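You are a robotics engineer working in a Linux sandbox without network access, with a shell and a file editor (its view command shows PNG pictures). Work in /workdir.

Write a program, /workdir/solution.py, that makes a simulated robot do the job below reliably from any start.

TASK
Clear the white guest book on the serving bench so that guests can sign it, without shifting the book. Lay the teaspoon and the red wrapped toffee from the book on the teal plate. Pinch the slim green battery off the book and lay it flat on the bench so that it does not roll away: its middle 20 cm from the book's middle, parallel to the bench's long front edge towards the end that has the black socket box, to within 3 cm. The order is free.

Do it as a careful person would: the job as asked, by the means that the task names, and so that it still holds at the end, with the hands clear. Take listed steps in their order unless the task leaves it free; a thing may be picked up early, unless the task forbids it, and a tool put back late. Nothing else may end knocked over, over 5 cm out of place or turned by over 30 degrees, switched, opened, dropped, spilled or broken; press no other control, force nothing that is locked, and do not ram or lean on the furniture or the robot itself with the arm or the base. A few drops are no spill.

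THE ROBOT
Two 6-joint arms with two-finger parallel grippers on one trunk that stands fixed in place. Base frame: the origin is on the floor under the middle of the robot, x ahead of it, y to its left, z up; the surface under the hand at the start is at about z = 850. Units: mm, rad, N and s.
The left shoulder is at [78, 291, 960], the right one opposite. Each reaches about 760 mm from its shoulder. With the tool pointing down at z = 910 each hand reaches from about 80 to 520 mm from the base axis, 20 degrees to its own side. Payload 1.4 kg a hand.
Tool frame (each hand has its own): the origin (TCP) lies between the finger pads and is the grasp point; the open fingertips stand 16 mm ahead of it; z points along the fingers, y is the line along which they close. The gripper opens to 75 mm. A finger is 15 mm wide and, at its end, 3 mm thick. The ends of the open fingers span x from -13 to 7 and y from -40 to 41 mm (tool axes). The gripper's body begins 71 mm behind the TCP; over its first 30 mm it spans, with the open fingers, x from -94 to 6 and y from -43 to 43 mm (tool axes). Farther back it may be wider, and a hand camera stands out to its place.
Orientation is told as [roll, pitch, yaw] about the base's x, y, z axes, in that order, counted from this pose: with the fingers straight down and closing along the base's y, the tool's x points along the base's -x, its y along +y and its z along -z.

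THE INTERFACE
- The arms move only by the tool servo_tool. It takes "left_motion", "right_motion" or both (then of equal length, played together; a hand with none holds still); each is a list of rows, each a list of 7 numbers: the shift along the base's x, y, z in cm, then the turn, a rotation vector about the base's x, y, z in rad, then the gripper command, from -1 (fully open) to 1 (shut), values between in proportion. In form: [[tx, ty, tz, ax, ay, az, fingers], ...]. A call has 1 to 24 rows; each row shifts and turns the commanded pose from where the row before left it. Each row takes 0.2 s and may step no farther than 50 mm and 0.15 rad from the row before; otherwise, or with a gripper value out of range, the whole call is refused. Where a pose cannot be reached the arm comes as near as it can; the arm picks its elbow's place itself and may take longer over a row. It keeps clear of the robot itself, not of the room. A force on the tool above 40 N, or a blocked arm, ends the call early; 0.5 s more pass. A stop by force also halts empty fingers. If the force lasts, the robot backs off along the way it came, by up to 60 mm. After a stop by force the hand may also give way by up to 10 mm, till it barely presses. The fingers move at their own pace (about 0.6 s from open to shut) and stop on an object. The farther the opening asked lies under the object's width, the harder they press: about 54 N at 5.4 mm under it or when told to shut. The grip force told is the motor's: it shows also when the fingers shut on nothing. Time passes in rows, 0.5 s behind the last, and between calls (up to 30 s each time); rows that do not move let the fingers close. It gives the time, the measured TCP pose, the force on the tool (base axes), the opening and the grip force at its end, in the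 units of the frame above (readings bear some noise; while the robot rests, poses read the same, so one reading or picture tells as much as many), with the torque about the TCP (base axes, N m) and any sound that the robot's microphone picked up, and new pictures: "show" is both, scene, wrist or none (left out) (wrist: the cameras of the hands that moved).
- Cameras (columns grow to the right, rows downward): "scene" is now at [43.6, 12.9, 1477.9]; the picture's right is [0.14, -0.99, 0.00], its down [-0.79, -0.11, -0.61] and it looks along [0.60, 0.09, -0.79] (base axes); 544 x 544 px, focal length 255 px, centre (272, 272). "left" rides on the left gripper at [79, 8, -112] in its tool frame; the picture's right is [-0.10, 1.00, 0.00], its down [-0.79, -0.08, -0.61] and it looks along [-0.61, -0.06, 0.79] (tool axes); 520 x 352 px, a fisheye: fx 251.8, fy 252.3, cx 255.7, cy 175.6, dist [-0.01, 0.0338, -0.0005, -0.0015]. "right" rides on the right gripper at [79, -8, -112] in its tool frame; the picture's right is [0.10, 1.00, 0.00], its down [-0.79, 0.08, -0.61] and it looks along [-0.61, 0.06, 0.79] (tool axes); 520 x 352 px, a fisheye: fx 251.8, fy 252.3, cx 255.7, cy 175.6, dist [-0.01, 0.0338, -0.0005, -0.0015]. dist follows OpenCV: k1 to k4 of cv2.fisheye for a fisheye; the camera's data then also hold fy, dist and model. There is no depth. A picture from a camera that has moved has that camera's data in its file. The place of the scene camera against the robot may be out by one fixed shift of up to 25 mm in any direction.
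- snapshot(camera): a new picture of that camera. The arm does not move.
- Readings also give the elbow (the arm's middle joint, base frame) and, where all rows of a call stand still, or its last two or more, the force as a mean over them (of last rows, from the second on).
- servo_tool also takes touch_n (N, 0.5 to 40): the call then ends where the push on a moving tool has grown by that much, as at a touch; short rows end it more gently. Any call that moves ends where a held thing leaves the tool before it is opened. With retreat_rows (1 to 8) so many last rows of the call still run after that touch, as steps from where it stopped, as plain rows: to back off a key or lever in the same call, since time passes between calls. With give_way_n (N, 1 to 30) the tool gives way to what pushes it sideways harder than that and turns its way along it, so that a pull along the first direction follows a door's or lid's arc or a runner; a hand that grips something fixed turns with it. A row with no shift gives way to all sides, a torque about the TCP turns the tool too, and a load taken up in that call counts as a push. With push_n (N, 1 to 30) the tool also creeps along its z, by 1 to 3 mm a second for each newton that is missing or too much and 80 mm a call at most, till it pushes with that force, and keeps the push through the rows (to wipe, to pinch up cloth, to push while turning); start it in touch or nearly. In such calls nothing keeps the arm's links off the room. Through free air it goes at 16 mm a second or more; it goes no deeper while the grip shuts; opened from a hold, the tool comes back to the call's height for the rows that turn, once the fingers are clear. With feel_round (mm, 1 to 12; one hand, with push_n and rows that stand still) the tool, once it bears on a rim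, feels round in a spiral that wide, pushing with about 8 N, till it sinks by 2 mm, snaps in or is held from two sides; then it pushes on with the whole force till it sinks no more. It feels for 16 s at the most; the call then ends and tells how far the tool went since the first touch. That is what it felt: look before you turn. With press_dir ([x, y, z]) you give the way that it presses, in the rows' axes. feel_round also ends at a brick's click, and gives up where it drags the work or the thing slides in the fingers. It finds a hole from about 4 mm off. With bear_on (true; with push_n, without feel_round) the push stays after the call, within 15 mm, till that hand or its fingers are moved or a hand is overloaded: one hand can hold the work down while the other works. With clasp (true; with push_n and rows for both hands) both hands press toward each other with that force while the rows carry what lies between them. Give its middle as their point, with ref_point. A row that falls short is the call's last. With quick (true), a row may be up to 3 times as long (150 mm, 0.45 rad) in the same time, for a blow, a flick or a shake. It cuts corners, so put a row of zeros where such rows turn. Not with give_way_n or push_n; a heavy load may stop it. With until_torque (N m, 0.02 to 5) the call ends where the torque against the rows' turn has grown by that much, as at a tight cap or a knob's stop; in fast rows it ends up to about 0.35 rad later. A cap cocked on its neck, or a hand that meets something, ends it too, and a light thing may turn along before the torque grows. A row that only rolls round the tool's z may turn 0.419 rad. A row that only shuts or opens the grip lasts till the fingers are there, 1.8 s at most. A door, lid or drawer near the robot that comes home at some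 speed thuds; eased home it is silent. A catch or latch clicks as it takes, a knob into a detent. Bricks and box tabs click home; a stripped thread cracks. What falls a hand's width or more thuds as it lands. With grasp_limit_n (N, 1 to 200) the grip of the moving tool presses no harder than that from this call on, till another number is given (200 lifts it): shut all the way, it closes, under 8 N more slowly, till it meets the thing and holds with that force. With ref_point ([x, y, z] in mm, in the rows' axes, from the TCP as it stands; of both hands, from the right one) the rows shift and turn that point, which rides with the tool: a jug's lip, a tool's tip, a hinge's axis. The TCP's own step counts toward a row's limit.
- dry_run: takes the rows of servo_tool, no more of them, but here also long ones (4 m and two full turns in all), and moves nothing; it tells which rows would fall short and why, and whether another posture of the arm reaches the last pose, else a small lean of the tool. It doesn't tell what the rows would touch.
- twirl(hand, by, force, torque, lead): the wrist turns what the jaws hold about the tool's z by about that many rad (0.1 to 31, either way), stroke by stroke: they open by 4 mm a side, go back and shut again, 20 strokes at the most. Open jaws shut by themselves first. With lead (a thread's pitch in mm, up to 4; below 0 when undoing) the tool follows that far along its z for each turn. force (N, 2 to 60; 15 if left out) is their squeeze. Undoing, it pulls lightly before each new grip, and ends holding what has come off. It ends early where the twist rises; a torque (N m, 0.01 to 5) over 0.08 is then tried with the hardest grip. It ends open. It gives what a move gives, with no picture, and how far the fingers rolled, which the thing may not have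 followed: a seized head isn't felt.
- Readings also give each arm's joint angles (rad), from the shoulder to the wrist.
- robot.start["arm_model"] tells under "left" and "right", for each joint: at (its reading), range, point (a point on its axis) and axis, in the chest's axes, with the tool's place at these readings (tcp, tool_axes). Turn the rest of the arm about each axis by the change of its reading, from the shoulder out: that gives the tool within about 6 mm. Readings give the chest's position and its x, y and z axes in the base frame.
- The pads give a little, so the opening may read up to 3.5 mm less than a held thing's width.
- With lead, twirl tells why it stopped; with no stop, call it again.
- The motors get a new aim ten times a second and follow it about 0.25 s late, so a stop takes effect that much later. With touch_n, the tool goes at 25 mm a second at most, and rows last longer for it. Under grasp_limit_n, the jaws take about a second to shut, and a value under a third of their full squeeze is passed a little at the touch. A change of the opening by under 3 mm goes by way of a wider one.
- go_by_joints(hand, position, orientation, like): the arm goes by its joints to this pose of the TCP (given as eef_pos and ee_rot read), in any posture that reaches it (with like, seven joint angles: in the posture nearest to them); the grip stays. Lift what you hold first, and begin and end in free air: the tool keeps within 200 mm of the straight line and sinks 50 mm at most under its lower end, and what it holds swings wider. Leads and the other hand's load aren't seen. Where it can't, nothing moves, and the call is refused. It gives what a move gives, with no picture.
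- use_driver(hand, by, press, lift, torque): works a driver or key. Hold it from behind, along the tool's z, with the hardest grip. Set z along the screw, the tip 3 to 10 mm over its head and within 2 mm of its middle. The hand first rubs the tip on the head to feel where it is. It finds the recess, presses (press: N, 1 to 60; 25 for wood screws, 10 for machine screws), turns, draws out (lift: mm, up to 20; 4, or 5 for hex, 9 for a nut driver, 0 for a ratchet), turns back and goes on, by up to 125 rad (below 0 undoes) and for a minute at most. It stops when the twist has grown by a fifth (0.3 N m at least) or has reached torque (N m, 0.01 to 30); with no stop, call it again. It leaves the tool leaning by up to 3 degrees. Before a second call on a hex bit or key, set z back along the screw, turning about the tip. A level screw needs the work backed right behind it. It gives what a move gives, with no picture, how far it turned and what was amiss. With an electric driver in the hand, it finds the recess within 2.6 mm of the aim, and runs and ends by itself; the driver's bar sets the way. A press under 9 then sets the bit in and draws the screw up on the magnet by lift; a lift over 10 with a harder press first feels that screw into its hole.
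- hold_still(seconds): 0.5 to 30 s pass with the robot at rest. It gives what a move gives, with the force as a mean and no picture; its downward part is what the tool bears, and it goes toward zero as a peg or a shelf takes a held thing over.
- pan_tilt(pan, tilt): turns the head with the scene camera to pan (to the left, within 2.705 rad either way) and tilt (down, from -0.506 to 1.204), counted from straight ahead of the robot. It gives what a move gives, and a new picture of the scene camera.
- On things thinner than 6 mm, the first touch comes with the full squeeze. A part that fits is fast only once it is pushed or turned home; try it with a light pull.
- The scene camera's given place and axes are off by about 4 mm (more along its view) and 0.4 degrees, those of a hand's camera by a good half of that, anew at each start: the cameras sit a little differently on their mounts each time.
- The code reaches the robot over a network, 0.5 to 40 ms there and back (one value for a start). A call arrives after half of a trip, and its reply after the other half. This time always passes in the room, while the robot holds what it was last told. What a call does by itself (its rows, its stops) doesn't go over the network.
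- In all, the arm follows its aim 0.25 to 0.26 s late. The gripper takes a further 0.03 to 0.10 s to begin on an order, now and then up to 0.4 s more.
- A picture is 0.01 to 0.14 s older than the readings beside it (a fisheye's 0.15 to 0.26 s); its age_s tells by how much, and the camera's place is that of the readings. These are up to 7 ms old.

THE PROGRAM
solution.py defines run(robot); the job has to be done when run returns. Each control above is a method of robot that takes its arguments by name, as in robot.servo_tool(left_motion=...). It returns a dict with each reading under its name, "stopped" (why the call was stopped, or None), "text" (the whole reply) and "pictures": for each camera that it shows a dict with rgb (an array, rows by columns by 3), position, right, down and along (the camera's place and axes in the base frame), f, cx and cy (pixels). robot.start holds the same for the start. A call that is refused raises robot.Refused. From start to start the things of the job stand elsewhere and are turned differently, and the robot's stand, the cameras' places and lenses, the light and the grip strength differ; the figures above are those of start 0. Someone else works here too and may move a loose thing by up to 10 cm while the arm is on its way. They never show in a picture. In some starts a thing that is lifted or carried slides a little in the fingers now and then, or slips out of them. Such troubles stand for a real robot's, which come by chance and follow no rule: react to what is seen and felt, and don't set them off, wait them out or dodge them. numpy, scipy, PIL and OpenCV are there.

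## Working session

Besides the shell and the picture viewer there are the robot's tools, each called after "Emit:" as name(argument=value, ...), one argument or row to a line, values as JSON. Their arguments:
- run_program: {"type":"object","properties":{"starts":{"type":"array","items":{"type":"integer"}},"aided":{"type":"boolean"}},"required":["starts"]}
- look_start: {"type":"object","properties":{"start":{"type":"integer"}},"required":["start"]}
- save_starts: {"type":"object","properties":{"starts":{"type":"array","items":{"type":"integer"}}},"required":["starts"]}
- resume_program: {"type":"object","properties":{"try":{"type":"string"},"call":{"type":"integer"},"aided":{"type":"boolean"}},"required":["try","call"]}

Start 0 reads:
t: 0.0
left_eef_pos: [282.7, 175.6, 1032.8]
left_ee_rot: [0.005, -0.003, -0.01]
left_wrist_force: [-1.0, -0.3, -0.5]
left_ft_torque: [0.02, 0.0, -0.02]
left_finger_gap: 75.0
left_grasp_force: 0.0
left_joint angles: [0.442, 0.103, 0.0, 1.506, 1.531, 1.578, 0.431]
left_elbow: [103.4, 278.0, 1223.8]
right_eef_pos: [397.7, -299.9, 884.5]
right_ee_rot: [-0.007, -0.003, 0.009]
right_wrist_force: [-0.5, -0.4, -0.1]
right_ft_torque: [0.03, -0.01, -0.01]
right_finger_gap: 74.7
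right_grasp_force: 0.1
right_joint angles: [0.005, 0.468, 0.0, 1.628, 1.044, 1.578, -0.005]
right_elbow: [198.4, -300.8, 1193.1]
chest position: [-0.1, 0.1, 959.9]
chest axes: [[1.0, 0.0, 0.0], [0.0, 1.0, 0.0], [0.0, 0.0, 1.0]]
head pan, tilt: [0.143, 0.918]
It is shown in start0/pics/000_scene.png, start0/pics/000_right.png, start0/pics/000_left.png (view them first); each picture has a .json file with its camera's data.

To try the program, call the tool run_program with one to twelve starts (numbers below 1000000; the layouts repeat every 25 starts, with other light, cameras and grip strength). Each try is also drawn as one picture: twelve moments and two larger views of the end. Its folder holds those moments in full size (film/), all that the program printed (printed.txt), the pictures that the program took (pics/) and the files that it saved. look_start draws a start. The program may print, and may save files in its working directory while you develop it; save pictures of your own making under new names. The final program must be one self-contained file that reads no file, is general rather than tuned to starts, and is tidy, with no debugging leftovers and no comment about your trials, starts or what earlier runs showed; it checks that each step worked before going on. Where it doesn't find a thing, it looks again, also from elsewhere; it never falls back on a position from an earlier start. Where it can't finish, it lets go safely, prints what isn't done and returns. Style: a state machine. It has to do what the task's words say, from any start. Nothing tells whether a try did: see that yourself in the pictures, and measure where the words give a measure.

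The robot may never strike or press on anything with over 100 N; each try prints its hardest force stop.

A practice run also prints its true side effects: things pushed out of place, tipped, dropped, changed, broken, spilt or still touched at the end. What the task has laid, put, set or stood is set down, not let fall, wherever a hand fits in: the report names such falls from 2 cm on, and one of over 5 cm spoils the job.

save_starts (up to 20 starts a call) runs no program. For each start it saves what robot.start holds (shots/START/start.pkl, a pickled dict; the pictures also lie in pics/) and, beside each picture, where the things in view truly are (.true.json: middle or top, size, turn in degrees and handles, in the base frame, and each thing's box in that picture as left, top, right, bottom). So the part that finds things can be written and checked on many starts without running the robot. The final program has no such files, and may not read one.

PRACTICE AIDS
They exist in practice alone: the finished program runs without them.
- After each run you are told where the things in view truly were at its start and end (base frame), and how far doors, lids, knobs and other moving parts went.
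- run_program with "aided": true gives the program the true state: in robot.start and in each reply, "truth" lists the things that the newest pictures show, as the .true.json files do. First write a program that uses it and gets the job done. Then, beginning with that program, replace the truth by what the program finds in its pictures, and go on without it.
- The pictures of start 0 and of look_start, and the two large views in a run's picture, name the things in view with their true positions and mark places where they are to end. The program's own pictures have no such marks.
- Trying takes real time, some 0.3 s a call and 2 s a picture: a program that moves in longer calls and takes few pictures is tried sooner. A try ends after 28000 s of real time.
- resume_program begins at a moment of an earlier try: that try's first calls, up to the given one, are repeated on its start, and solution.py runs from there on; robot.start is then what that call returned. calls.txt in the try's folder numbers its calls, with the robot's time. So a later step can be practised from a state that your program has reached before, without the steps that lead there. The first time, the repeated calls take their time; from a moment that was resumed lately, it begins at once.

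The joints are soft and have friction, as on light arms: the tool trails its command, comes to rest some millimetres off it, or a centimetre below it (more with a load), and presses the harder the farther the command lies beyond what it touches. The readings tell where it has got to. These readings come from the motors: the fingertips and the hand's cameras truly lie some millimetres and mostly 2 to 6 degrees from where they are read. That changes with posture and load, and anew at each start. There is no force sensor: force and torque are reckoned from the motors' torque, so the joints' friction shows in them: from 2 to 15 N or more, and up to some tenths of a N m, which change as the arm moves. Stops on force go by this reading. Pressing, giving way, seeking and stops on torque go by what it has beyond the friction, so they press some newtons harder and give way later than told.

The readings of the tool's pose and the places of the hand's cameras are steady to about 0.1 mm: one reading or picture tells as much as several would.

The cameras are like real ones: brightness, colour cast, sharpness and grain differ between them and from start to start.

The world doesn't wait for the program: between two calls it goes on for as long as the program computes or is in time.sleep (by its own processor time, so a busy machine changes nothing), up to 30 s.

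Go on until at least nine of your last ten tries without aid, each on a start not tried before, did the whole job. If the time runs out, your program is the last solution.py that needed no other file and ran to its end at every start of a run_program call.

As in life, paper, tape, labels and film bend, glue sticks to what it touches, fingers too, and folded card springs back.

```bash
cd /workdir; ls -laR . | head -50; cat start0/pics/*.json; nproc; free -g; python3 -c "import cv2, scipy, numpy; print(cv2.__version__, scipy.__version__, numpy.__version__)"; pip list 2>/dev/null
```

```text
.:
total 16
drwxr-xr-x  4 agent agent 4096 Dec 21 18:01 .
drwxr-xr-x 22 root  root  4096 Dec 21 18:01 ..
drwxr-xr-x  2 agent agent 4096 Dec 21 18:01 pics
drwxr-xr-x  3 agent agent 4096 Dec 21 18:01 start0

./pics:
total 8
drwxr-xr-x 2 agent agent 4096 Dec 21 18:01 .
drwxr-xr-x 4 agent agent 4096 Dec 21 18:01 ..

./start0:
total 12
drwxr-xr-x 3 agent agent 4096 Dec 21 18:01 .
drwxr-xr-x 4 agent agent 4096 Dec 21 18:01 ..
drwxr-xr-x 2 agent agent 4096 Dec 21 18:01 pics

./start0/pics:
total 1000
drwxr-xr-x 2 agent agent   4096 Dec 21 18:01 .
drwxr-xr-x 3 agent agent   4096 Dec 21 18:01 ..
-rw-r--r-- 1 agent agent    273 Jan  1  1970 000_left.json
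-rw-r--r-- 1 agent agent 275256 Jan  1  1970 000_left.png
-rw-r--r-- 1 agent agent    271 Jan  1  1970 000_right.json
-rw-r--r-- 1 agent agent 246236 Jan  1  1970 000_right.png
-rw-r--r-- 1 agent agent    193 Jan  1  1970 000_scene.json
-rw-r--r-- 1 agent agent 471280 Jan  1  1970 000_scene.png
{"position": [201.9, 183.1, 1143.7], "right": [0.1054, 0.9944, 0.0058], "down": [0.7847, -0.0868, 0.6138], "along": [0.6109, -0.0602, -0.7895], "f": 251.8, "cx": 255.7, "cy": 175.6, "fy": 252.3, "dist": [-0.01, 0.0338, -0.0005, -0.0015], "model": "fisheye", "age_s": 0.176}{"position": [317.2, -306.8, 996.6], "right": [-0.1083, 0.9941, -0.0079], "down": [0.7849, 0.0904, 0.6131], "along": [0.6102, 0.0602, -0.79], "f": 251.8, "cx": 255.7, "cy": 175.6, "fy": 252.3, "dist": [-0.01, 0.0338, -0.0005, -0.0015], "model": "fisheye", "age_s": 0.199}{"position": [43.6, 12.9, 1477.9], "right": [0.1425, -0.9898, 0.0], "down": [-0.7859, -0.1131, -0.6079], "along": [0.6017, 0.0866, -0.794], "f": 254.7, "cx": 272.0, "cy": 272.0, "age_s": 0.034}2
               total        used        free      shared  buff/cache   available
Mem:               3           0           3           0           0           3
Swap:              0           0           0
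4.12.0 1.16.1 2.3.5
```

View /workdir/start0/pics/000_scene.png

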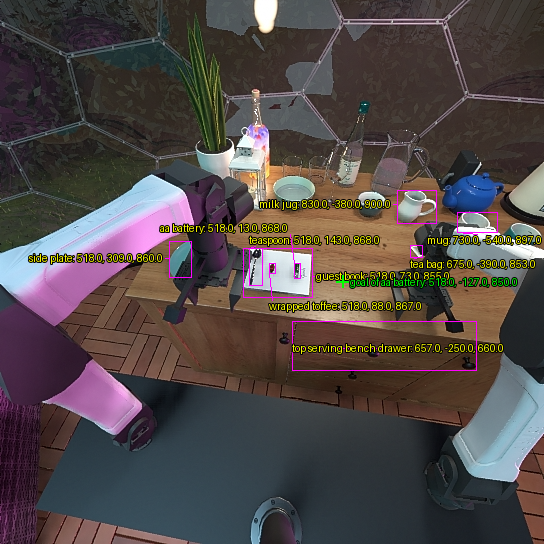

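View /workdir/start0/pics/000_right.png

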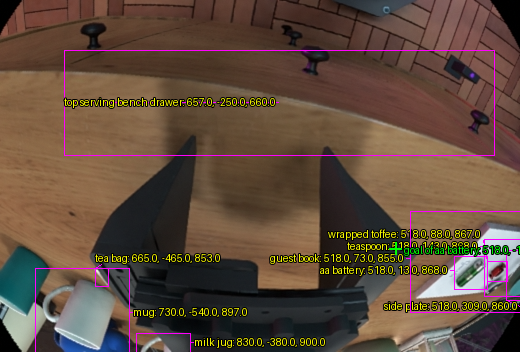

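View /workdir/start0/pics/000_left.png

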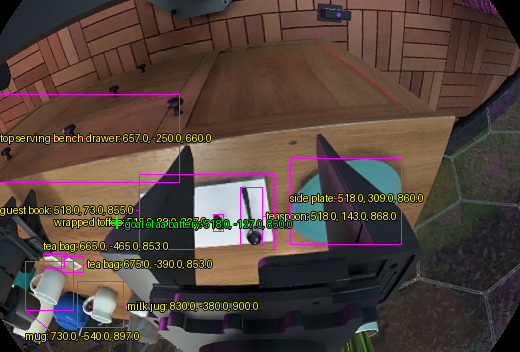

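Emit:
save_starts(
  starts=[0,1,2,3,4,5,6,7,8,9,10,11,12,13,14,15,16,17,18,19],
)

```text
shots/0: start.pkl, pics/000_scene.true.json, pics/000_right.true.json, pics/000_left.true.json
shots/1: start.pkl, pics/000_scene.true.json, pics/000_right.true.json, pics/000_left.true.json
shots/2: start.pkl, pics/000_scene.true.json, pics/000_right.true.json, pics/000_left.true.json
shots/3: start.pkl, pics/000_scene.true.json, pics/000_right.true.json, pics/000_left.true.json
shots/4: start.pkl, pics/000_scene.true.json, pics/000_right.true.json, pics/000_left.true.json
shots/5: start.pkl, pics/000_scene.true.json, pics/000_right.true.json, pics/000_left.true.json
shots/6: start.pkl, pics/000_scene.true.json, pics/000_right.true.json, pics/000_left.true.json
shots/7: start.pkl, pics/000_scene.true.json, pics/000_right.true.json, pics/000_left.true.json
shots/8: start.pkl, pics/000_scene.true.json, pics/000_right.true.json, pics/000_left.true.json
shots/9: start.pkl, pics/000_scene.true.json, pics/000_right.true.json, pics/000_left.true.json
shots/10: start.pkl, pics/000_scene.true.json, pics/000_right.true.json, pics/000_left.true.json
shots/11: start.pkl, pics/000_scene.true.json, pics/000_right.true.json, pics/000_left.true.json
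shots/12: start.pkl, pics/000_scene.true.json, pics/000_right.true.json, pics/000_left.true.json
shots/13: start.pkl, pics/000_scene.true.json, pics/000_right.true.json, pics/000_left.true.json
shots/14: start.pkl, pics/000_scene.true.json, pics/000_right.true.json, pics/000_left.true.json
shots/15: start.pkl, pics/000_scene.true.json, pics/000_right.true.json, pics/000_left.true.json
shots/16: start.pkl, pics/000_scene.true.json, pics/000_right.true.json, pics/000_left.true.json
shots/17: start.pkl, pics/000_scene.true.json, pics/000_right.true.json, pics/000_left.true.json
shots/18: start.pkl, pics/000_scene.true.json, pics/000_right.true.json, pics/000_left.true.json
shots/19: start.pkl, pics/000_scene.true.json, pics/000_right.true.json, pics/000_left.true.json
```

Emit:
look_start(
  start=1,
)

```text
t: 0.0
left_eef_pos: [303.9, 300.4, 1030.3]
left_ee_rot: [-0.005, 0.018, 0.0]
left_wrist_force: [-0.2, 1.2, -0.7]
left_ft_torque: [-0.03, -0.02, 0.0]
left_finger_gap: 75.1
left_grasp_force: 0.0
left_joint angles: [-0.005, 0.093, 0.0, 1.531, 1.536, 1.566, -0.005]
left_elbow: [105.2, 299.9, 1223.2]
right_eef_pos: [284.0, -174.9, 1032.9]
right_ee_rot: [0.004, -0.004, 0.004]
right_wrist_force: [0.0, 0.6, 1.2]
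right_ft_torque: [-0.01, 0.01, 0.02]
right_finger_gap: 75.2
right_grasp_force: 0.0
right_joint angles: [0.436, 0.105, 0.0, 1.503, 1.529, 1.569, 0.435]
right_elbow: [103.0, -278.3, 1222.8]
chest position: [-0.0, -0.1, 960.1]
chest axes: [[1.0, 0.0, 0.0], [0.0, 1.0, 0.0], [0.0, 0.0, 1.0]]
head pan, tilt: [-0.08, 0.876]
pictures: runs/002_start1/pics/000_scene.png, runs/002_start1/pics/000_right.png, runs/002_start1/pics/000_left.png
```

Emit:
save_starts(
  starts=[20,21,22,23,24,25,26,27,28,29,30,31,32,33,34,35,36,37,38,39],
)

```text
shots/20: start.pkl, pics/000_scene.true.json, pics/000_right.true.json, pics/000_left.true.json
shots/21: start.pkl, pics/000_scene.true.json, pics/000_right.true.json, pics/000_left.true.json
shots/22: start.pkl, pics/000_scene.true.json, pics/000_right.true.json, pics/000_left.true.json
shots/23: start.pkl, pics/000_scene.true.json, pics/000_right.true.json, pics/000_left.true.json
shots/24: start.pkl, pics/000_scene.true.json, pics/000_right.true.json, pics/000_left.true.json
shots/25: start.pkl, pics/000_scene.true.json, pics/000_right.true.json, pics/000_left.true.json
shots/26: start.pkl, pics/000_scene.true.json, pics/000_right.true.json, pics/000_left.true.json
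shots/27: start.pkl, pics/000_scene.true.json, pics/000_right.true.json, pics/000_left.true.json
shots/28: start.pkl, pics/000_scene.true.json, pics/000_right.true.json, pics/000_left.true.json
shots/29: start.pkl, pics/000_scene.true.json, pics/000_right.true.json, pics/000_left.true.json
shots/30: start.pkl, pics/000_scene.true.json, pics/000_right.true.json, pics/000_left.true.json
shots/31: start.pkl, pics/000_scene.true.json, pics/000_right.true.json, pics/000_left.true.json
shots/32: start.pkl, pics/000_scene.true.json, pics/000_right.true.json, pics/000_left.true.json
shots/33: start.pkl, pics/000_scene.true.json, pics/000_right.true.json, pics/000_left.true.json
shots/34: start.pkl, pics/000_scene.true.json, pics/000_right.true.json, pics/000_left.true.json
shots/35: start.pkl, pics/000_scene.true.json, pics/000_right.true.json, pics/000_left.true.json
shots/36: start.pkl, pics/000_scene.true.json, pics/000_right.true.json, pics/000_left.true.json
shots/37: start.pkl, pics/000_scene.true.json, pics/000_right.true.json, pics/000_left.true.json
shots/38: start.pkl, pics/000_scene.true.json, pics/000_right.true.json, pics/000_left.true.json
shots/39: start.pkl, pics/000_scene.true.json, pics/000_right.true.json, pics/000_left.true.json
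```

```bash
cd /workdir; ls shots/0 shots/0/pics; cat shots/0/pics/000_scene.true.json; echo; python3 -c "
import pickle
s=pickle.load(open('shots/0/start.pkl','rb'))
for k,v in s.items():
    if k=='pictures':
        for c,p in v.items(): print(c,{a:(b if a!='rgb' else b.shape) for a,b in p.items()})
    else: print(k,repr(v))
"
```

```text
shots/0:
pics
start.pkl

shots/0/pics:
000_left.json
000_left.png
000_left.true.json
000_right.json
000_right.png
000_right.true.json
000_scene.json
000_scene.png
000_scene.true.json
{"time_s": 0.0, "things": [{"name": "teaspoon", "centre": [518.0, 143.0, 868.0], "size": [140.0, 29.0, 14.0], "yaw": 0.0, "tilt": 0, "foot_top_z": [861.0, 875.0], "handles": [[499.0, 143.0, 868.0]], "box": [249, 248, 262, 285]}, {"name": "side plate", "centre": [518.0, 309.0, 860.0], "size": [200.0, 197.0, 20.0], "yaw": 172.0, "tilt": 0, "foot_top_z": [850.0, 870.0], "box": [169, 241, 191, 277]}, {"name": "wrapped toffee", "centre": [518.0, 88.0, 867.0], "size": [30.0, 15.0, 12.0], "yaw": 0.0, "tilt": 0, "foot_top_z": [861.0, 873.0], "box": [269, 263, 275, 273]}, {"name": "aa battery", "centre": [518.0, 13.0, 868.0], "size": [50.0, 14.0, 15.0], "yaw": 0.0, "tilt": 0, "foot_top_z": [861.0, 875.0], "box": [294, 263, 300, 278]}, {"name": "serving bench left end", "top": [510.0, 50.0, 850.0], "size": [240.0, 500.0], "yaw": 0.0}, {"name": "tea bag", "centre": [675.0, -390.0, 853.0], "corners": [[681.0, -362.0, 852.0], [650.0, -375.0, 852.0], [669.0, -418.0, 852.0], [700.0, -405.0, 852.0]], "top_z": 858.0, "box": [410, 245, 422, 257]}, {"name": "guest book", "centre": [518.0, 73.0, 855.0], "size": [155.0, 205.0, 11.0], "yaw": 0.0, "tilt": 0, "foot_top_z": [850.0, 861.0], "box": [243, 248, 312, 297]}, {"name": "tea bag", "centre": [665.0, -465.0, 853.0], "corners":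 [[678.0, -439.0, 852.0], [644.0, -445.0, 852.0], [652.0, -491.0, 852.0], [686.0, -485.0, 852.0]], "top_z": 858.0}, {"name": "top serving bench drawer", "centre": [657.0, -250.0, 660.0], "handles": [[358.0, -250.0, 702.0]], "moves": "slides", "axis": [-1.0, 0.0, 0.0], "now": 0.0, "shut_open": [0.0, 638.0], "box": [292, 321, 476, 370]}, {"name": "mug", "centre": [730.0, -540.0, 897.0], "size": [116.0, 78.0, 95.0], "yaw": -110.0, "tilt": 0, "foot_top_z": [850.0, 945.0], "handles": [[712.0, -590.0, 905.0]], "box": [457, 212, 497, 232]}, {"name": "milk jug", "centre": [830.0, -380.0, 900.0], "size": [115.0, 75.0, 100.0], "yaw": -100.0, "tilt": 0, "foot_top_z": [850.0, 950.0], "handles": [[821.0, -433.0, 914.0]], "box": [397, 190, 436, 223]}]}
stopped None
text 't: 0.0\nleft_eef_pos: [282.7, 175.6, 1032.8]\nleft_ee_rot: [0.005, -0.003, -0.01]\nleft_wrist_force: [-1.0, -0.3, -0.5]\nleft_ft_torque: [0.02, 0.0, -0.02]\nleft_finger_gap: 75.0\nleft_grasp_force: 0.0\nleft_joint angles: [0.442, 0.103, 0.0, 1.506, 1.531, 1.578, 0.431]\nleft_elbow: [103.4, 278.0, 1223.8]\nright_eef_pos: [397.7, -299.9, 884.5]\nright_ee_rot: [-0.007, -0.003, 0.009]\nright_wrist_force: [-0.5, -0.4, -0.1]\nright_ft_torque: [0.03, -0.01, -0.01]\nright_finger_gap: 74.7\nright_grasp_force: 0.1\nright_joint angles: [0.005, 0.468, 0.0, 1.628, 1.044, 1.578, -0.005]\nright_elbow: [198.4, -300.8, 1193.1]\nchest position: [-0.1, 0.1, 959.9]\nchest axes: [[1.0, 0.0, 0.0], [0.0, 1.0, 0.0], [0.0, 0.0, 1.0]]\nhead pan, tilt: [0.143, 0.918]'
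t 0.0
left_eef_pos [282.7, 175.6, 1032.8]
left_ee_rot [0.005, -0.003, -0.01]
left_wrist_force [-1.0, -0.3, -0.5]
left_ft_torque [0.02, 0.0, -0.02]
left_finger_gap 75.0
left_grasp_force 0.0
left_joint angles [0.442, 0.103, 0.0, 1.506, 1.531, 1.578, 0.431]
left_elbow [103.4, 278.0, 1223.8]
right_eef_pos [397.7, -299.9, 884.5]
right_ee_rot [-0.007, -0.003, 0.009]
right_wrist_force [-0.5, -0.4, -0.1]
right_ft_torque [0.03, -0.01, -0.01]
right_finger_gap 74.7
right_grasp_force 0.1
right_joint angles [0.005, 0.468, 0.0, 1.628, 1.044, 1.578, -0.005]
right_elbow [198.4, -300.8, 1193.1]
chest position [-0.1, 0.1, 959.9]
chest axes [[1.0, 0.0, 0.0], [0.0, 1.0, 0.0], [0.0, 0.0, 1.0]]
head pan, tilt [0.143, 0.918]
scene {'position': array([  43.6,   12.9, 1477.9]), 'right': array([ 0.1425, -0.9898,  0.    ]), 'down': array([-0.7859, -0.1131, -0.6079]), 'along': array([ 0.6017,  0.0866, -0.794 ]), 'f': 254.7, 'cx': 272.0, 'cy': 272.0, 'age_s': 0.034, 'rgb': (544, 544, 3)}
right {'position': array([ 317.2, -306.8,  996.6]), 'right': array([-0.1083,  0.9941, -0.0079]), 'down': array([0.7849, 0.0904, 0.6131]), 'along': array([ 0.6102,  0.0602, -0.79  ]), 'f': 251.8, 'cx': 255.7, 'cy': 175.6, 'fy': 252.3, 'dist': array([-0.01  ,  0.0338, -0.0005, -0.0015]), 'model': 'fisheye', 'age_s': 0.199, 'rgb': (352, 520, 3)}
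left {'position': array([ 201.9,  183.1, 1143.7]), 'right': array([0.1054, 0.9944, 0.0058]), 'down': array([ 0.7847, -0.0868,  0.6138]), 'along': array([ 0.6109, -0.0602, -0.7895]), 'f': 251.8, 'cx': 255.7, 'cy': 175.6, 'fy': 252.3, 'dist': array([-0.01  ,  0.0338, -0.0005, -0.0015]), 'model': 'fisheye', 'age_s': 0.176, 'rgb': (352, 520, 3)}
arm_model {'left': {'at': [0.44157, 0.10297, 0.0, 1.50639, 1.53135, 1.57778, 0.43162], 'range': [[-2.58309, 3.01942], [-1.53589, 2.05949], [0.0, 0.0], [0.03491, 3.05433], [-1.53589, 1.53589], [0.03491, 3.10669], [-2.05949, 2.05949]], 'point': [[60.0, 300.0, -40.9], [78.1, 291.4, 0.0], [78.1, 291.4, 0.0], [102.6, 279.8, 262.6], [326.0, 174.2, 313.1], [361.8, 157.3, 239.2], [326.2, 174.4, 203.8]], 'axis': [[0.0, 0.0, -1.0], [0.4274, 0.9041, 0.0], [0.0, 0.0, 0.0], [0.4274, 0.9041, 0.0], [0.4274, 0.9041, 0.0], [0.9041, -0.4274, 0.0009], [-0.0038, -0.0059, 1.0]], 'slides': [False, False, False, False, False, False, False], 'tcp': [282.7, 175.6, 72.7], 'tool_axes': [[-0.9999, 0.01, -0.0037], [0.01, 0.9999, 0.006], [0.0038, 0.0059, -1.0]]}, 'right': {'at': [0.00454, 0.46722, 0.0, 1.62804, 1.04336, 1.57813, -0.00436], 'range': [[-2.58309, 3.01942], [-1.53589, 2.05949], [0.0, 0.0], [0.03491, 3.05433], [-1.53589, 1.53589], [0.03491, 3.10669], [-2.05949, 2.05949]], 'point': [[60.0, -300.0, -40.9], [80.0, -299.9, 0.0], [80.0, -299.9, 0.0], [198.9, -299.3, 235.7], [441.0, -298.2, 165.0], [480.7, -298.1, 91.1], [441.3, -298.5, 55.7]], 'axis': [[0.0, 0.0, 1.0], [-0.0046, 1.0, 0.0], [0.0, 0.0, 0.0], [-0.0046, 1.0, 0.0], [-0.0046, 1.0, 0.0], [-1.0, -0.0046, -0.0029], [0.0029, -0.0074, -1.0]], 'slides': [False, False, False, False, False, False, False], 'tcp': [397.7, -299.9, -75.5], 'tool_axes': [[-1.0, -0.009, -0.0029], [-0.009, 0.9999, -0.0074], [0.0029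, -0.0074, -1.0]]}}
```

```bash
cd /workdir; cat > /workdir/summ.py <<'E'
import json,pickle,glob,numpy as np
for i in range(40):
    T={}
    for c in ['scene','left','right']:
        for t in json.load(open(f'shots/{i}/pics/000_{c}.true.json'))['things']:
            T.setdefault(t['name'],t)
    s=pickle.load(open(f'shots/{i}/start.pkl','rb'))
    def f(n):
        t=T.get(n)
        if not t: return '-'
        return f"{[int(x) for x in t.get('centre',t.get('top'))]}y{int(t.get('yaw',0))}"
    print(i,'book',f('guest book'),'sp',f('teaspoon'),'tof',f('wrapped toffee'),'bat',f('aa battery'),'pl',f('side plate'))
    print('     L',s['left_eef_pos'],'R',s['right_eef_pos'],s['head pan, tilt'],[ (n,t.get('top'),t.get('size'),t.get('yaw')) for n,t in T.items() if 'top' in t], [n for n in T if n not in('guest book','teaspoon','wrapped toffee','aa battery','side plate')])
E
python3 summ.py
python3 -c "
from PIL import Image
for k in range(0,40,6):
    W=Image.new('RGB',(544*3,544*2))
    for j in range(6):
        if k+j<40: W.paste(Image.open(f'shots/{k+j}/pics/000_scene.png'),(544*(j%3),544*(j//3)))
    W.save(f'pics/m{k}.png')
"
```

```text
0 book [518, 73, 855]y0 sp [518, 143, 868]y0 tof [518, 88, 867]y0 bat [518, 13, 868]y0 pl [518, 309, 860]y172
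     L [282.7, 175.6, 1032.8] R [397.7, -299.9, 884.5] [0.143, 0.918] [('serving bench left end', [510.0, 50.0, 850.0], [240.0, 500.0], 0.0)] ['serving bench left end', 'tea bag', 'top serving bench drawer', 'mug', 'milk jug']
1 book [557, -66, 855]y0 sp [557, 4, 868]y0 tof [557, -51, 867]y0 bat [557, -126, 868]y0 pl [540, 178, 860]y-102
     L [303.9, 300.4, 1030.3] R [284.0, -174.9, 1032.9] [-0.08, 0.876] [('serving bench left end', [560.0, -50.0, 850.0], [240.0, 500.0], 0.0)] ['serving bench left end']
2 book [532, -21, 855]y0 sp [532, 49, 868]y0 tof [532, -6, 867]y0 bat [532, -81, 868]y0 pl [471, 235, 860]y165
     L [397.0, 301.1, 885.3] R [397.7, -300.3, 884.3] [0.159, 0.998] [('serving bench left end', [510.0, 0.0, 850.0], [240.0, 500.0], 0.0)] ['serving bench left end', 'kitchen scale tare button', 'tea bag', 'top serving bench drawer', 'kitchen scale', 'white lantern door', 'mug', 'left serving bench door']
3 book [525, 62, 855]y0 sp [525, 132, 868]y0 tof [525, 77, 867]y0 bat [525, 2, 868]y0 pl [466, 300, 860]y89
     L [233.5, 484.9, 1032.2] R [397.4, -301.9, 884.8] [0.22, 1.026] [('serving bench left end', [510.0, 50.0, 850.0], [240.0, 500.0], 0.0)] ['serving bench left end', 'tea bag', 'top serving bench drawer', 'mug', 'milk jug']
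4 book [541, -78, 855]y0 sp [541, -8, 868]y0 tof [541, -63, 867]y0 bat [541, -138, 868]y0 pl [488, 197, 860]y145
     L [305.9, 300.3, 1031.9] R [244.9, -121.8, 1032.7] [-0.038, 0.934] [('serving bench left end', [510.0, -50.0, 850.0], [240.0, 500.0], 0.0)] ['serving bench left end']
5 book [589, -45, 855]y0 sp [589, 25, 868]y0 tof [589, -30, 867]y0 bat [589, -105, 868]y0 pl [540, 186, 860]y94
     L [395.1, 302.6, 888.8] R [397.3, -302.9, 884.5] [-0.065, 1.031] [('serving bench left end', [560.0, -50.0, 850.0], [240.0, 500.0], 0.0)] ['serving bench left end', 'kitchen scale tare button', 'tea bag', 'top serving bench drawer', 'kitchen scale']
6 book [579, 59, 855]y0 sp [579, 129, 868]y0 tof [579, 74, 867]y0 bat [579, -1, 868]y0 pl [531, 302, 860]y-74
     L [276.8, 188.8, 1032.5] R [397.3, -300.6, 884.4] [0.148, 0.827] [('serving bench left end', [560.0, 50.0, 850.0], [240.0, 500.0], 0.0)] ['serving bench left end', 'tea bag', 'top serving bench drawer', 'mug']
7 book [534, -10, 855]y0 sp [534, 60, 868]y0 tof [534, 5, 867]y0 bat [534, -70, 868]y0 pl [475, 250, 860]y-84
     L [305.9, 302.4, 1031.7] R [246.5, -115.3, 1032.0] [0.232, 0.904] [('serving bench left end', [510.0, 0.0, 850.0], [240.0, 500.0], 0.0)] ['serving bench left end']
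8 book [482, -49, 855]y0 sp [482, 21, 868]y0 tof [482, -34, 867]y0 bat [482, -109, 868]y0 pl [469, 201, 860]y-93
     L [306.0, 300.1, 1032.9] R [248.2, -114.1, 1031.9] [-0.073, 0.958] [('serving bench left end', [460.0, -50.0, 850.0], [240.0, 500.0], 0.0)] ['serving bench left end', 'kitchen scale tare button', 'kitchen scale']
9 book [556, -55, 855]y0 sp [556, 15, 868]y0 tof [556, -40, 867]y0 bat [556, -115, 868]y0 pl [520, 189, 860]y-17
     L [302.7, 298.1, 1033.2] R [280.4, -182.2, 1032.5] [-0.059, 0.761] [('serving bench left end', [560.0, -50.0, 850.0], [240.0, 500.0], 0.0)] ['serving bench left end']
10 book [478, 28, 855]y0 sp [478, 98, 868]y0 tof [478, 43, 867]y0 bat [478, -32, 868]y0 pl [437, 279, 860]y7
     L [245.2, 478.0, 1030.2] R [397.2, -302.7, 884.6] [0.279, 1.194] [('serving bench left end', [460.0, 50.0, 850.0], [240.0, 500.0], 0.0)] ['serving bench left end', 'tea bag', 'top serving bench drawer', 'mug', 'milk jug', 'sugar bowl', 'kitchen scale tare button']
11 book [536, 10, 855]y0 sp [536, 80, 868]y0 tof [536, 25, 867]y0 bat [536, -50, 868]y0 pl [477, 250, 860]y11
     L [245.0, 118.2, 1033.0] R [253.1, -106.7, 1032.1] [0.122, 0.986] [('serving bench left end', [510.0, 0.0, 850.0], [240.0, 500.0], 0.0)] ['serving bench left end']
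12 book [470, 29, 855]y0 sp [470, 99, 868]y0 tof [470, 44, 867]y0 bat [470, -31, 868]y0 pl [411, 283, 860]y10
     L [286.6, 169.1, 1032.5] R [397.1, -302.8, 884.6] [0.22, 0.787] [('serving bench left end', [460.0, 50.0, 850.0], [240.0, 500.0], 0.0)] ['serving bench left end', 'tea bag', 'top serving bench drawer', 'mug', 'milk jug', 'sugar bowl', 'kitchen scale tare button']
13 book [558, 32, 855]y0 sp [558, 102, 868]y0 tof [558, 47, 867]y0 bat [558, -28, 868]y0 pl [546, 273, 860]y87
     L [239.8, 129.5, 1032.4] R [251.3, -109.8, 1032.2] [0.194, 0.731] [('serving bench left end', [560.0, 50.0, 850.0], [240.0, 500.0], 0.0)] ['serving bench left end']
14 book [525, -19, 855]y0 sp [525, 51, 868]y0 tof [525, -4, 867]y0 bat [525, -79, 868]y0 pl [476, 251, 860]y-151
     L [242.4, 121.4, 1033.3] R [251.0, -109.8, 1032.3] [0.103, 0.92] [('serving bench left end', [510.0, 0.0, 850.0], [240.0, 500.0], 0.0)] ['serving bench left end']
15 book [535, 67, 855]y0 sp [535, 137, 868]y0 tof [535, 82, 867]y0 bat [535, 7, 868]y0 pl [518, 299, 860]y-96
     L [281.1, 175.0, 1032.1] R [398.3, -299.3, 884.3] [0.246, 0.864] [('serving bench left end', [510.0, 50.0, 850.0], [240.0, 500.0], 0.0)] ['serving bench left end', 'tea bag', 'top serving bench drawer', 'mug', 'milk jug']
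16 book [459, 34, 855]y0 sp [459, 104, 868]y0 tof [459, 49, 867]y0 bat [459, -26, 868]y0 pl [432, 258, 860]y177
     L [240.0, 474.8, 1031.4] R [397.3, -302.5, 884.8] [0.239, 0.967] [('serving bench left end', [460.0, 50.0, 850.0], [240.0, 500.0], 0.0)] ['serving bench left end', 'tea bag', 'top serving bench drawer', 'mug', 'milk jug', 'sugar bowl', 'kitchen scale tare button']
17 book [564, -20, 855]y0 sp [564, 50, 868]y0 tof [564, -5, 867]y0 bat [564, -80, 868]y0 pl [548, 222, 860]y84
     L [306.2, 298.0, 1029.7] R [251.9, -107.6, 1031.9] [0.169, 0.747] [('serving bench left end', [560.0, 0.0, 850.0], [240.0, 500.0], 0.0)] ['serving bench left end']
18 book [488, -12, 855]y0 sp [488, 58, 868]y0 tof [488, 3, 867]y0 bat [488, -72, 868]y0 pl [473, 226, 860]y1
     L [306.6, 299.5, 1032.1] R [238.3, -130.7, 1032.0] [-0.037, 0.906] [('serving bench left end', [460.0, 0.0, 850.0], [240.0, 500.0], 0.0)] ['serving bench left end', 'kitchen scale tare button', 'kitchen scale']
19 book [512, 25, 855]y0 sp [512, 95, 868]y0 tof [512, 40, 867]y0 bat [512, -35, 868]y0 pl [520, 240, 860]y0
     L [289.4, 167.4, 1032.3] R [396.7, -301.8, 886.0] [0.005, 1.133] [('serving bench left end', [510.0, 0.0, 850.0], [240.0, 500.0], 0.0)] ['serving bench left end', 'tea bag', 'top serving bench drawer', 'kitchen scale tare button', 'mug']
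20 book [586, -58, 855]y0 sp [586, 12, 868]y0 tof [586, -43, 867]y0 bat [586, -118, 868]y0 pl [537, 209, 860]y137
     L [306.2, 300.3, 1032.3] R [240.2, -128.5, 1032.5] [0.009, 1.082] [('serving bench left end', [560.0, -50.0, 850.0], [240.0, 500.0], 0.0)] ['serving bench left end']
21 book [564, 21, 855]y0 sp [564, 91, 868]y0 tof [564, 36, 867]y0 bat [564, -39, 868]y0 pl [549, 260, 860]y73
     L [250.9, 472.5, 1029.3] R [250.6, -108.6, 1032.2] [0.11, 0.97] [('serving bench left end', [560.0, 0.0, 850.0], [240.0, 500.0], 0.0)] ['serving bench left end']
22 book [556, -73, 855]y0 sp [556, -3, 868]y0 tof [556, -58, 867]y0 bat [556, -133, 868]y0 pl [524, 201, 860]y130
     L [306.1, 300.2, 1031.5] R [281.5, -181.3, 1033.1] [0.007, 0.927] [('serving bench left end', [560.0, -50.0, 850.0], [240.0, 500.0], 0.0)] ['serving bench left end']
23 book [455, -79, 855]y0 sp [455, -9, 868]y0 tof [455, -64, 867]y0 bat [455, -139, 868]y0 pl [402, 209, 860]y-178
     L [305.6, 300.7, 1033.4] R [296.4, -159.8, 1034.6] [0.115, 0.812] [('serving bench left end', [460.0, -50.0, 850.0], [240.0, 500.0], 0.0)] ['serving bench left end', 'kitchen scale tare button', 'kitchen scale']
24 book [471, -35, 855]y0 sp [471, 35, 868]y0 tof [471, -20, 867]y0 bat [471, -95, 868]y0 pl [470, 190, 860]y0
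     L [305.3, 298.5, 1030.7] R [248.5, -117.4, 1032.9] [0.016, 0.777] [('serving bench left end', [460.0, -50.0, 850.0], [240.0, 500.0], 0.0)] ['serving bench left end', 'kitchen scale tare button', 'kitchen scale']
25 book [518, 73, 855]y0 sp [518, 143, 868]y0 tof [518, 88, 867]y0 bat [518, 13, 868]y0 pl [518, 309, 860]y172
     L [284.4, 176.1, 1032.2] R [397.6, -299.8, 884.4] [0.241, 0.948] [('serving bench left end', [510.0, 50.0, 850.0], [240.0, 500.0], 0.0)] ['serving bench left end', 'tea bag', 'top serving bench drawer', 'mug', 'milk jug']
26 book [557, -66, 855]y0 sp [557, 4, 868]y0 tof [557, -51, 867]y0 bat [557, -126, 868]y0 pl [540, 178, 860]y-102
     L [303.6, 300.5, 1032.0] R [280.5, -180.6, 1032.9] [-0.054, 0.822] [('serving bench left end', [560.0, -50.0, 850.0], [240.0, 500.0], 0.0)] ['serving bench left end']
27 book [532, -21, 855]y0 sp [532, 49, 868]y0 tof [532, -6, 867]y0 bat [532, -81, 868]y0 pl [471, 235, 860]y165
     L [243.3, 122.8, 1032.7] R [243.8, -128.5, 1035.1] [0.08, 0.991] [('serving bench left end', [510.0, 0.0, 850.0], [240.0, 500.0], 0.0)] ['serving bench left end']
28 book [525, 62, 855]y0 sp [525, 132, 868]y0 tof [525, 77, 867]y0 bat [525, 2, 868]y0 pl [466, 300, 860]y89
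     L [235.4, 486.2, 1031.6] R [397.4, -301.9, 884.6] [0.307, 1.061] [('serving bench left end', [510.0, 50.0, 850.0], [240.0, 500.0], 0.0)] ['serving bench left end', 'tea bag', 'top serving bench drawer', 'mug', 'milk jug']
29 book [541, -78, 855]y0 sp [541, -8, 868]y0 tof [541, -63, 867]y0 bat [541, -138, 868]y0 pl [488, 197, 860]y145
     L [306.1, 298.4, 1031.3] R [291.7, -160.3, 1031.6] [0.073, 0.826] [('serving bench left end', [510.0, -50.0, 850.0], [240.0, 500.0], 0.0)] ['serving bench left end']
30 book [589, -45, 855]y0 sp [589, 25, 868]y0 tof - bat [589, -105, 868]y0 pl [540, 186, 860]y94
     L [304.5, 300.0, 1031.4] R [288.4, -164.8, 1031.9] [0.009, 0.93] [('serving bench left end', [560.0, -50.0, 850.0], [240.0, 500.0], 0.0)] ['serving bench left end']
31 book [579, 59, 855]y0 sp [579, 129, 868]y0 tof [579, 74, 867]y0 bat [579, -1, 868]y0 pl [531, 302, 860]y-74
     L [281.8, 177.9, 1032.9] R [397.4, -300.7, 884.3] [0.127, 0.764] [('serving bench left end', [560.0, 50.0, 850.0], [240.0, 500.0], 0.0)] ['serving bench left end', 'tea bag', 'top serving bench drawer', 'mug']
32 book [534, -10, 855]y0 sp [534, 60, 868]y0 tof [534, 5, 867]y0 bat [534, -70, 868]y0 pl [475, 250, 860]y-84
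     L [248.4, 115.5, 1032.2] R [396.6, -300.7, 884.3] [0.213, 0.946] [('serving bench left end', [510.0, 0.0, 850.0], [240.0, 500.0], 0.0)] ['serving bench left end', 'tea bag', 'top serving bench drawer', 'mug']
33 book [482, -49, 855]y0 sp [482, 21, 868]y0 tof [482, -34, 867]y0 bat [482, -109, 868]y0 pl [469, 201, 860]y-93
     L [252.5, 106.2, 1031.8] R [247.5, -110.2, 1031.9] [-0.07, 1.051] [('serving bench left end', [460.0, -50.0, 850.0], [240.0, 500.0], 0.0)] ['serving bench left end']
34 book [556, -55, 855]y0 sp [556, 15, 868]y0 tof [556, -40, 867]y0 bat [556, -115, 868]y0 pl [520, 189, 860]y-17
     L [302.6, 300.4, 1034.6] R [246.9, -122.6, 1035.4] [0.017, 0.815] [('serving bench left end', [560.0, -50.0, 850.0], [240.0, 500.0], 0.0)] ['serving bench left end']
35 book [478, 28, 855]y0 sp [478, 98, 868]y0 tof [478, 43, 867]y0 bat [478, -32, 868]y0 pl [437, 279, 860]y7
     L [244.9, 477.9, 1029.2] R [397.5, -300.2, 884.6] [0.124, 0.981] [('serving bench left end', [460.0, 50.0, 850.0], [240.0, 500.0], 0.0)] ['serving bench left end', 'tea bag', 'top serving bench drawer', 'mug', 'milk jug', 'sugar bowl', 'kitchen scale tare button']
36 book [536, 10, 855]y0 sp [536, 80, 868]y0 tof [536, 25, 867]y0 bat [536, -50, 868]y0 pl [477, 250, 860]y11
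     L [254.0, 469.1, 1028.6] R [399.3, -301.0, 884.3] [0.037, 1.07] [('serving bench left end', [510.0, 0.0, 850.0], [240.0, 500.0], 0.0)] ['serving bench left end', 'tea bag', 'top serving bench drawer', 'mug', 'milk jug']
37 book [470, 29, 855]y0 sp [470, 99, 868]y0 tof [470, 44, 867]y0 bat [470, -31, 868]y0 pl [411, 283, 860]y10
     L [244.1, 478.7, 1030.7] R [397.5, -299.3, 884.5] [0.264, 1.07] [('serving bench left end', [460.0, 50.0, 850.0], [240.0, 500.0], 0.0)] ['serving bench left end', 'tea bag', 'top serving bench drawer', 'mug', 'milk jug', 'sugar bowl', 'kitchen scale tare button']
38 book [558, 32, 855]y0 sp [558, 102, 868]y0 tof [558, 47, 867]y0 bat [558, -28, 868]y0 pl [546, 273, 860]y87
     L [293.3, 162.3, 1031.3] R [398.6, -299.6, 884.6] [0.164, 0.848] [('serving bench left end', [560.0, 50.0, 850.0], [240.0, 500.0], 0.0)] ['serving bench left end', 'tea bag', 'top serving bench drawer', 'mug']
39 book [525, -19, 855]y0 sp [525, 51, 868]y0 tof [525, -4, 867]y0 bat [525, -79, 868]y0 pl [476, 251, 860]y-151
     L [302.9, 297.8, 1033.8] R [245.1, -126.5, 1035.4] [0.133, 1.058] [('serving bench left end', [510.0, 0.0, 850.0], [240.0, 500.0], 0.0)] ['serving bench left end']
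```

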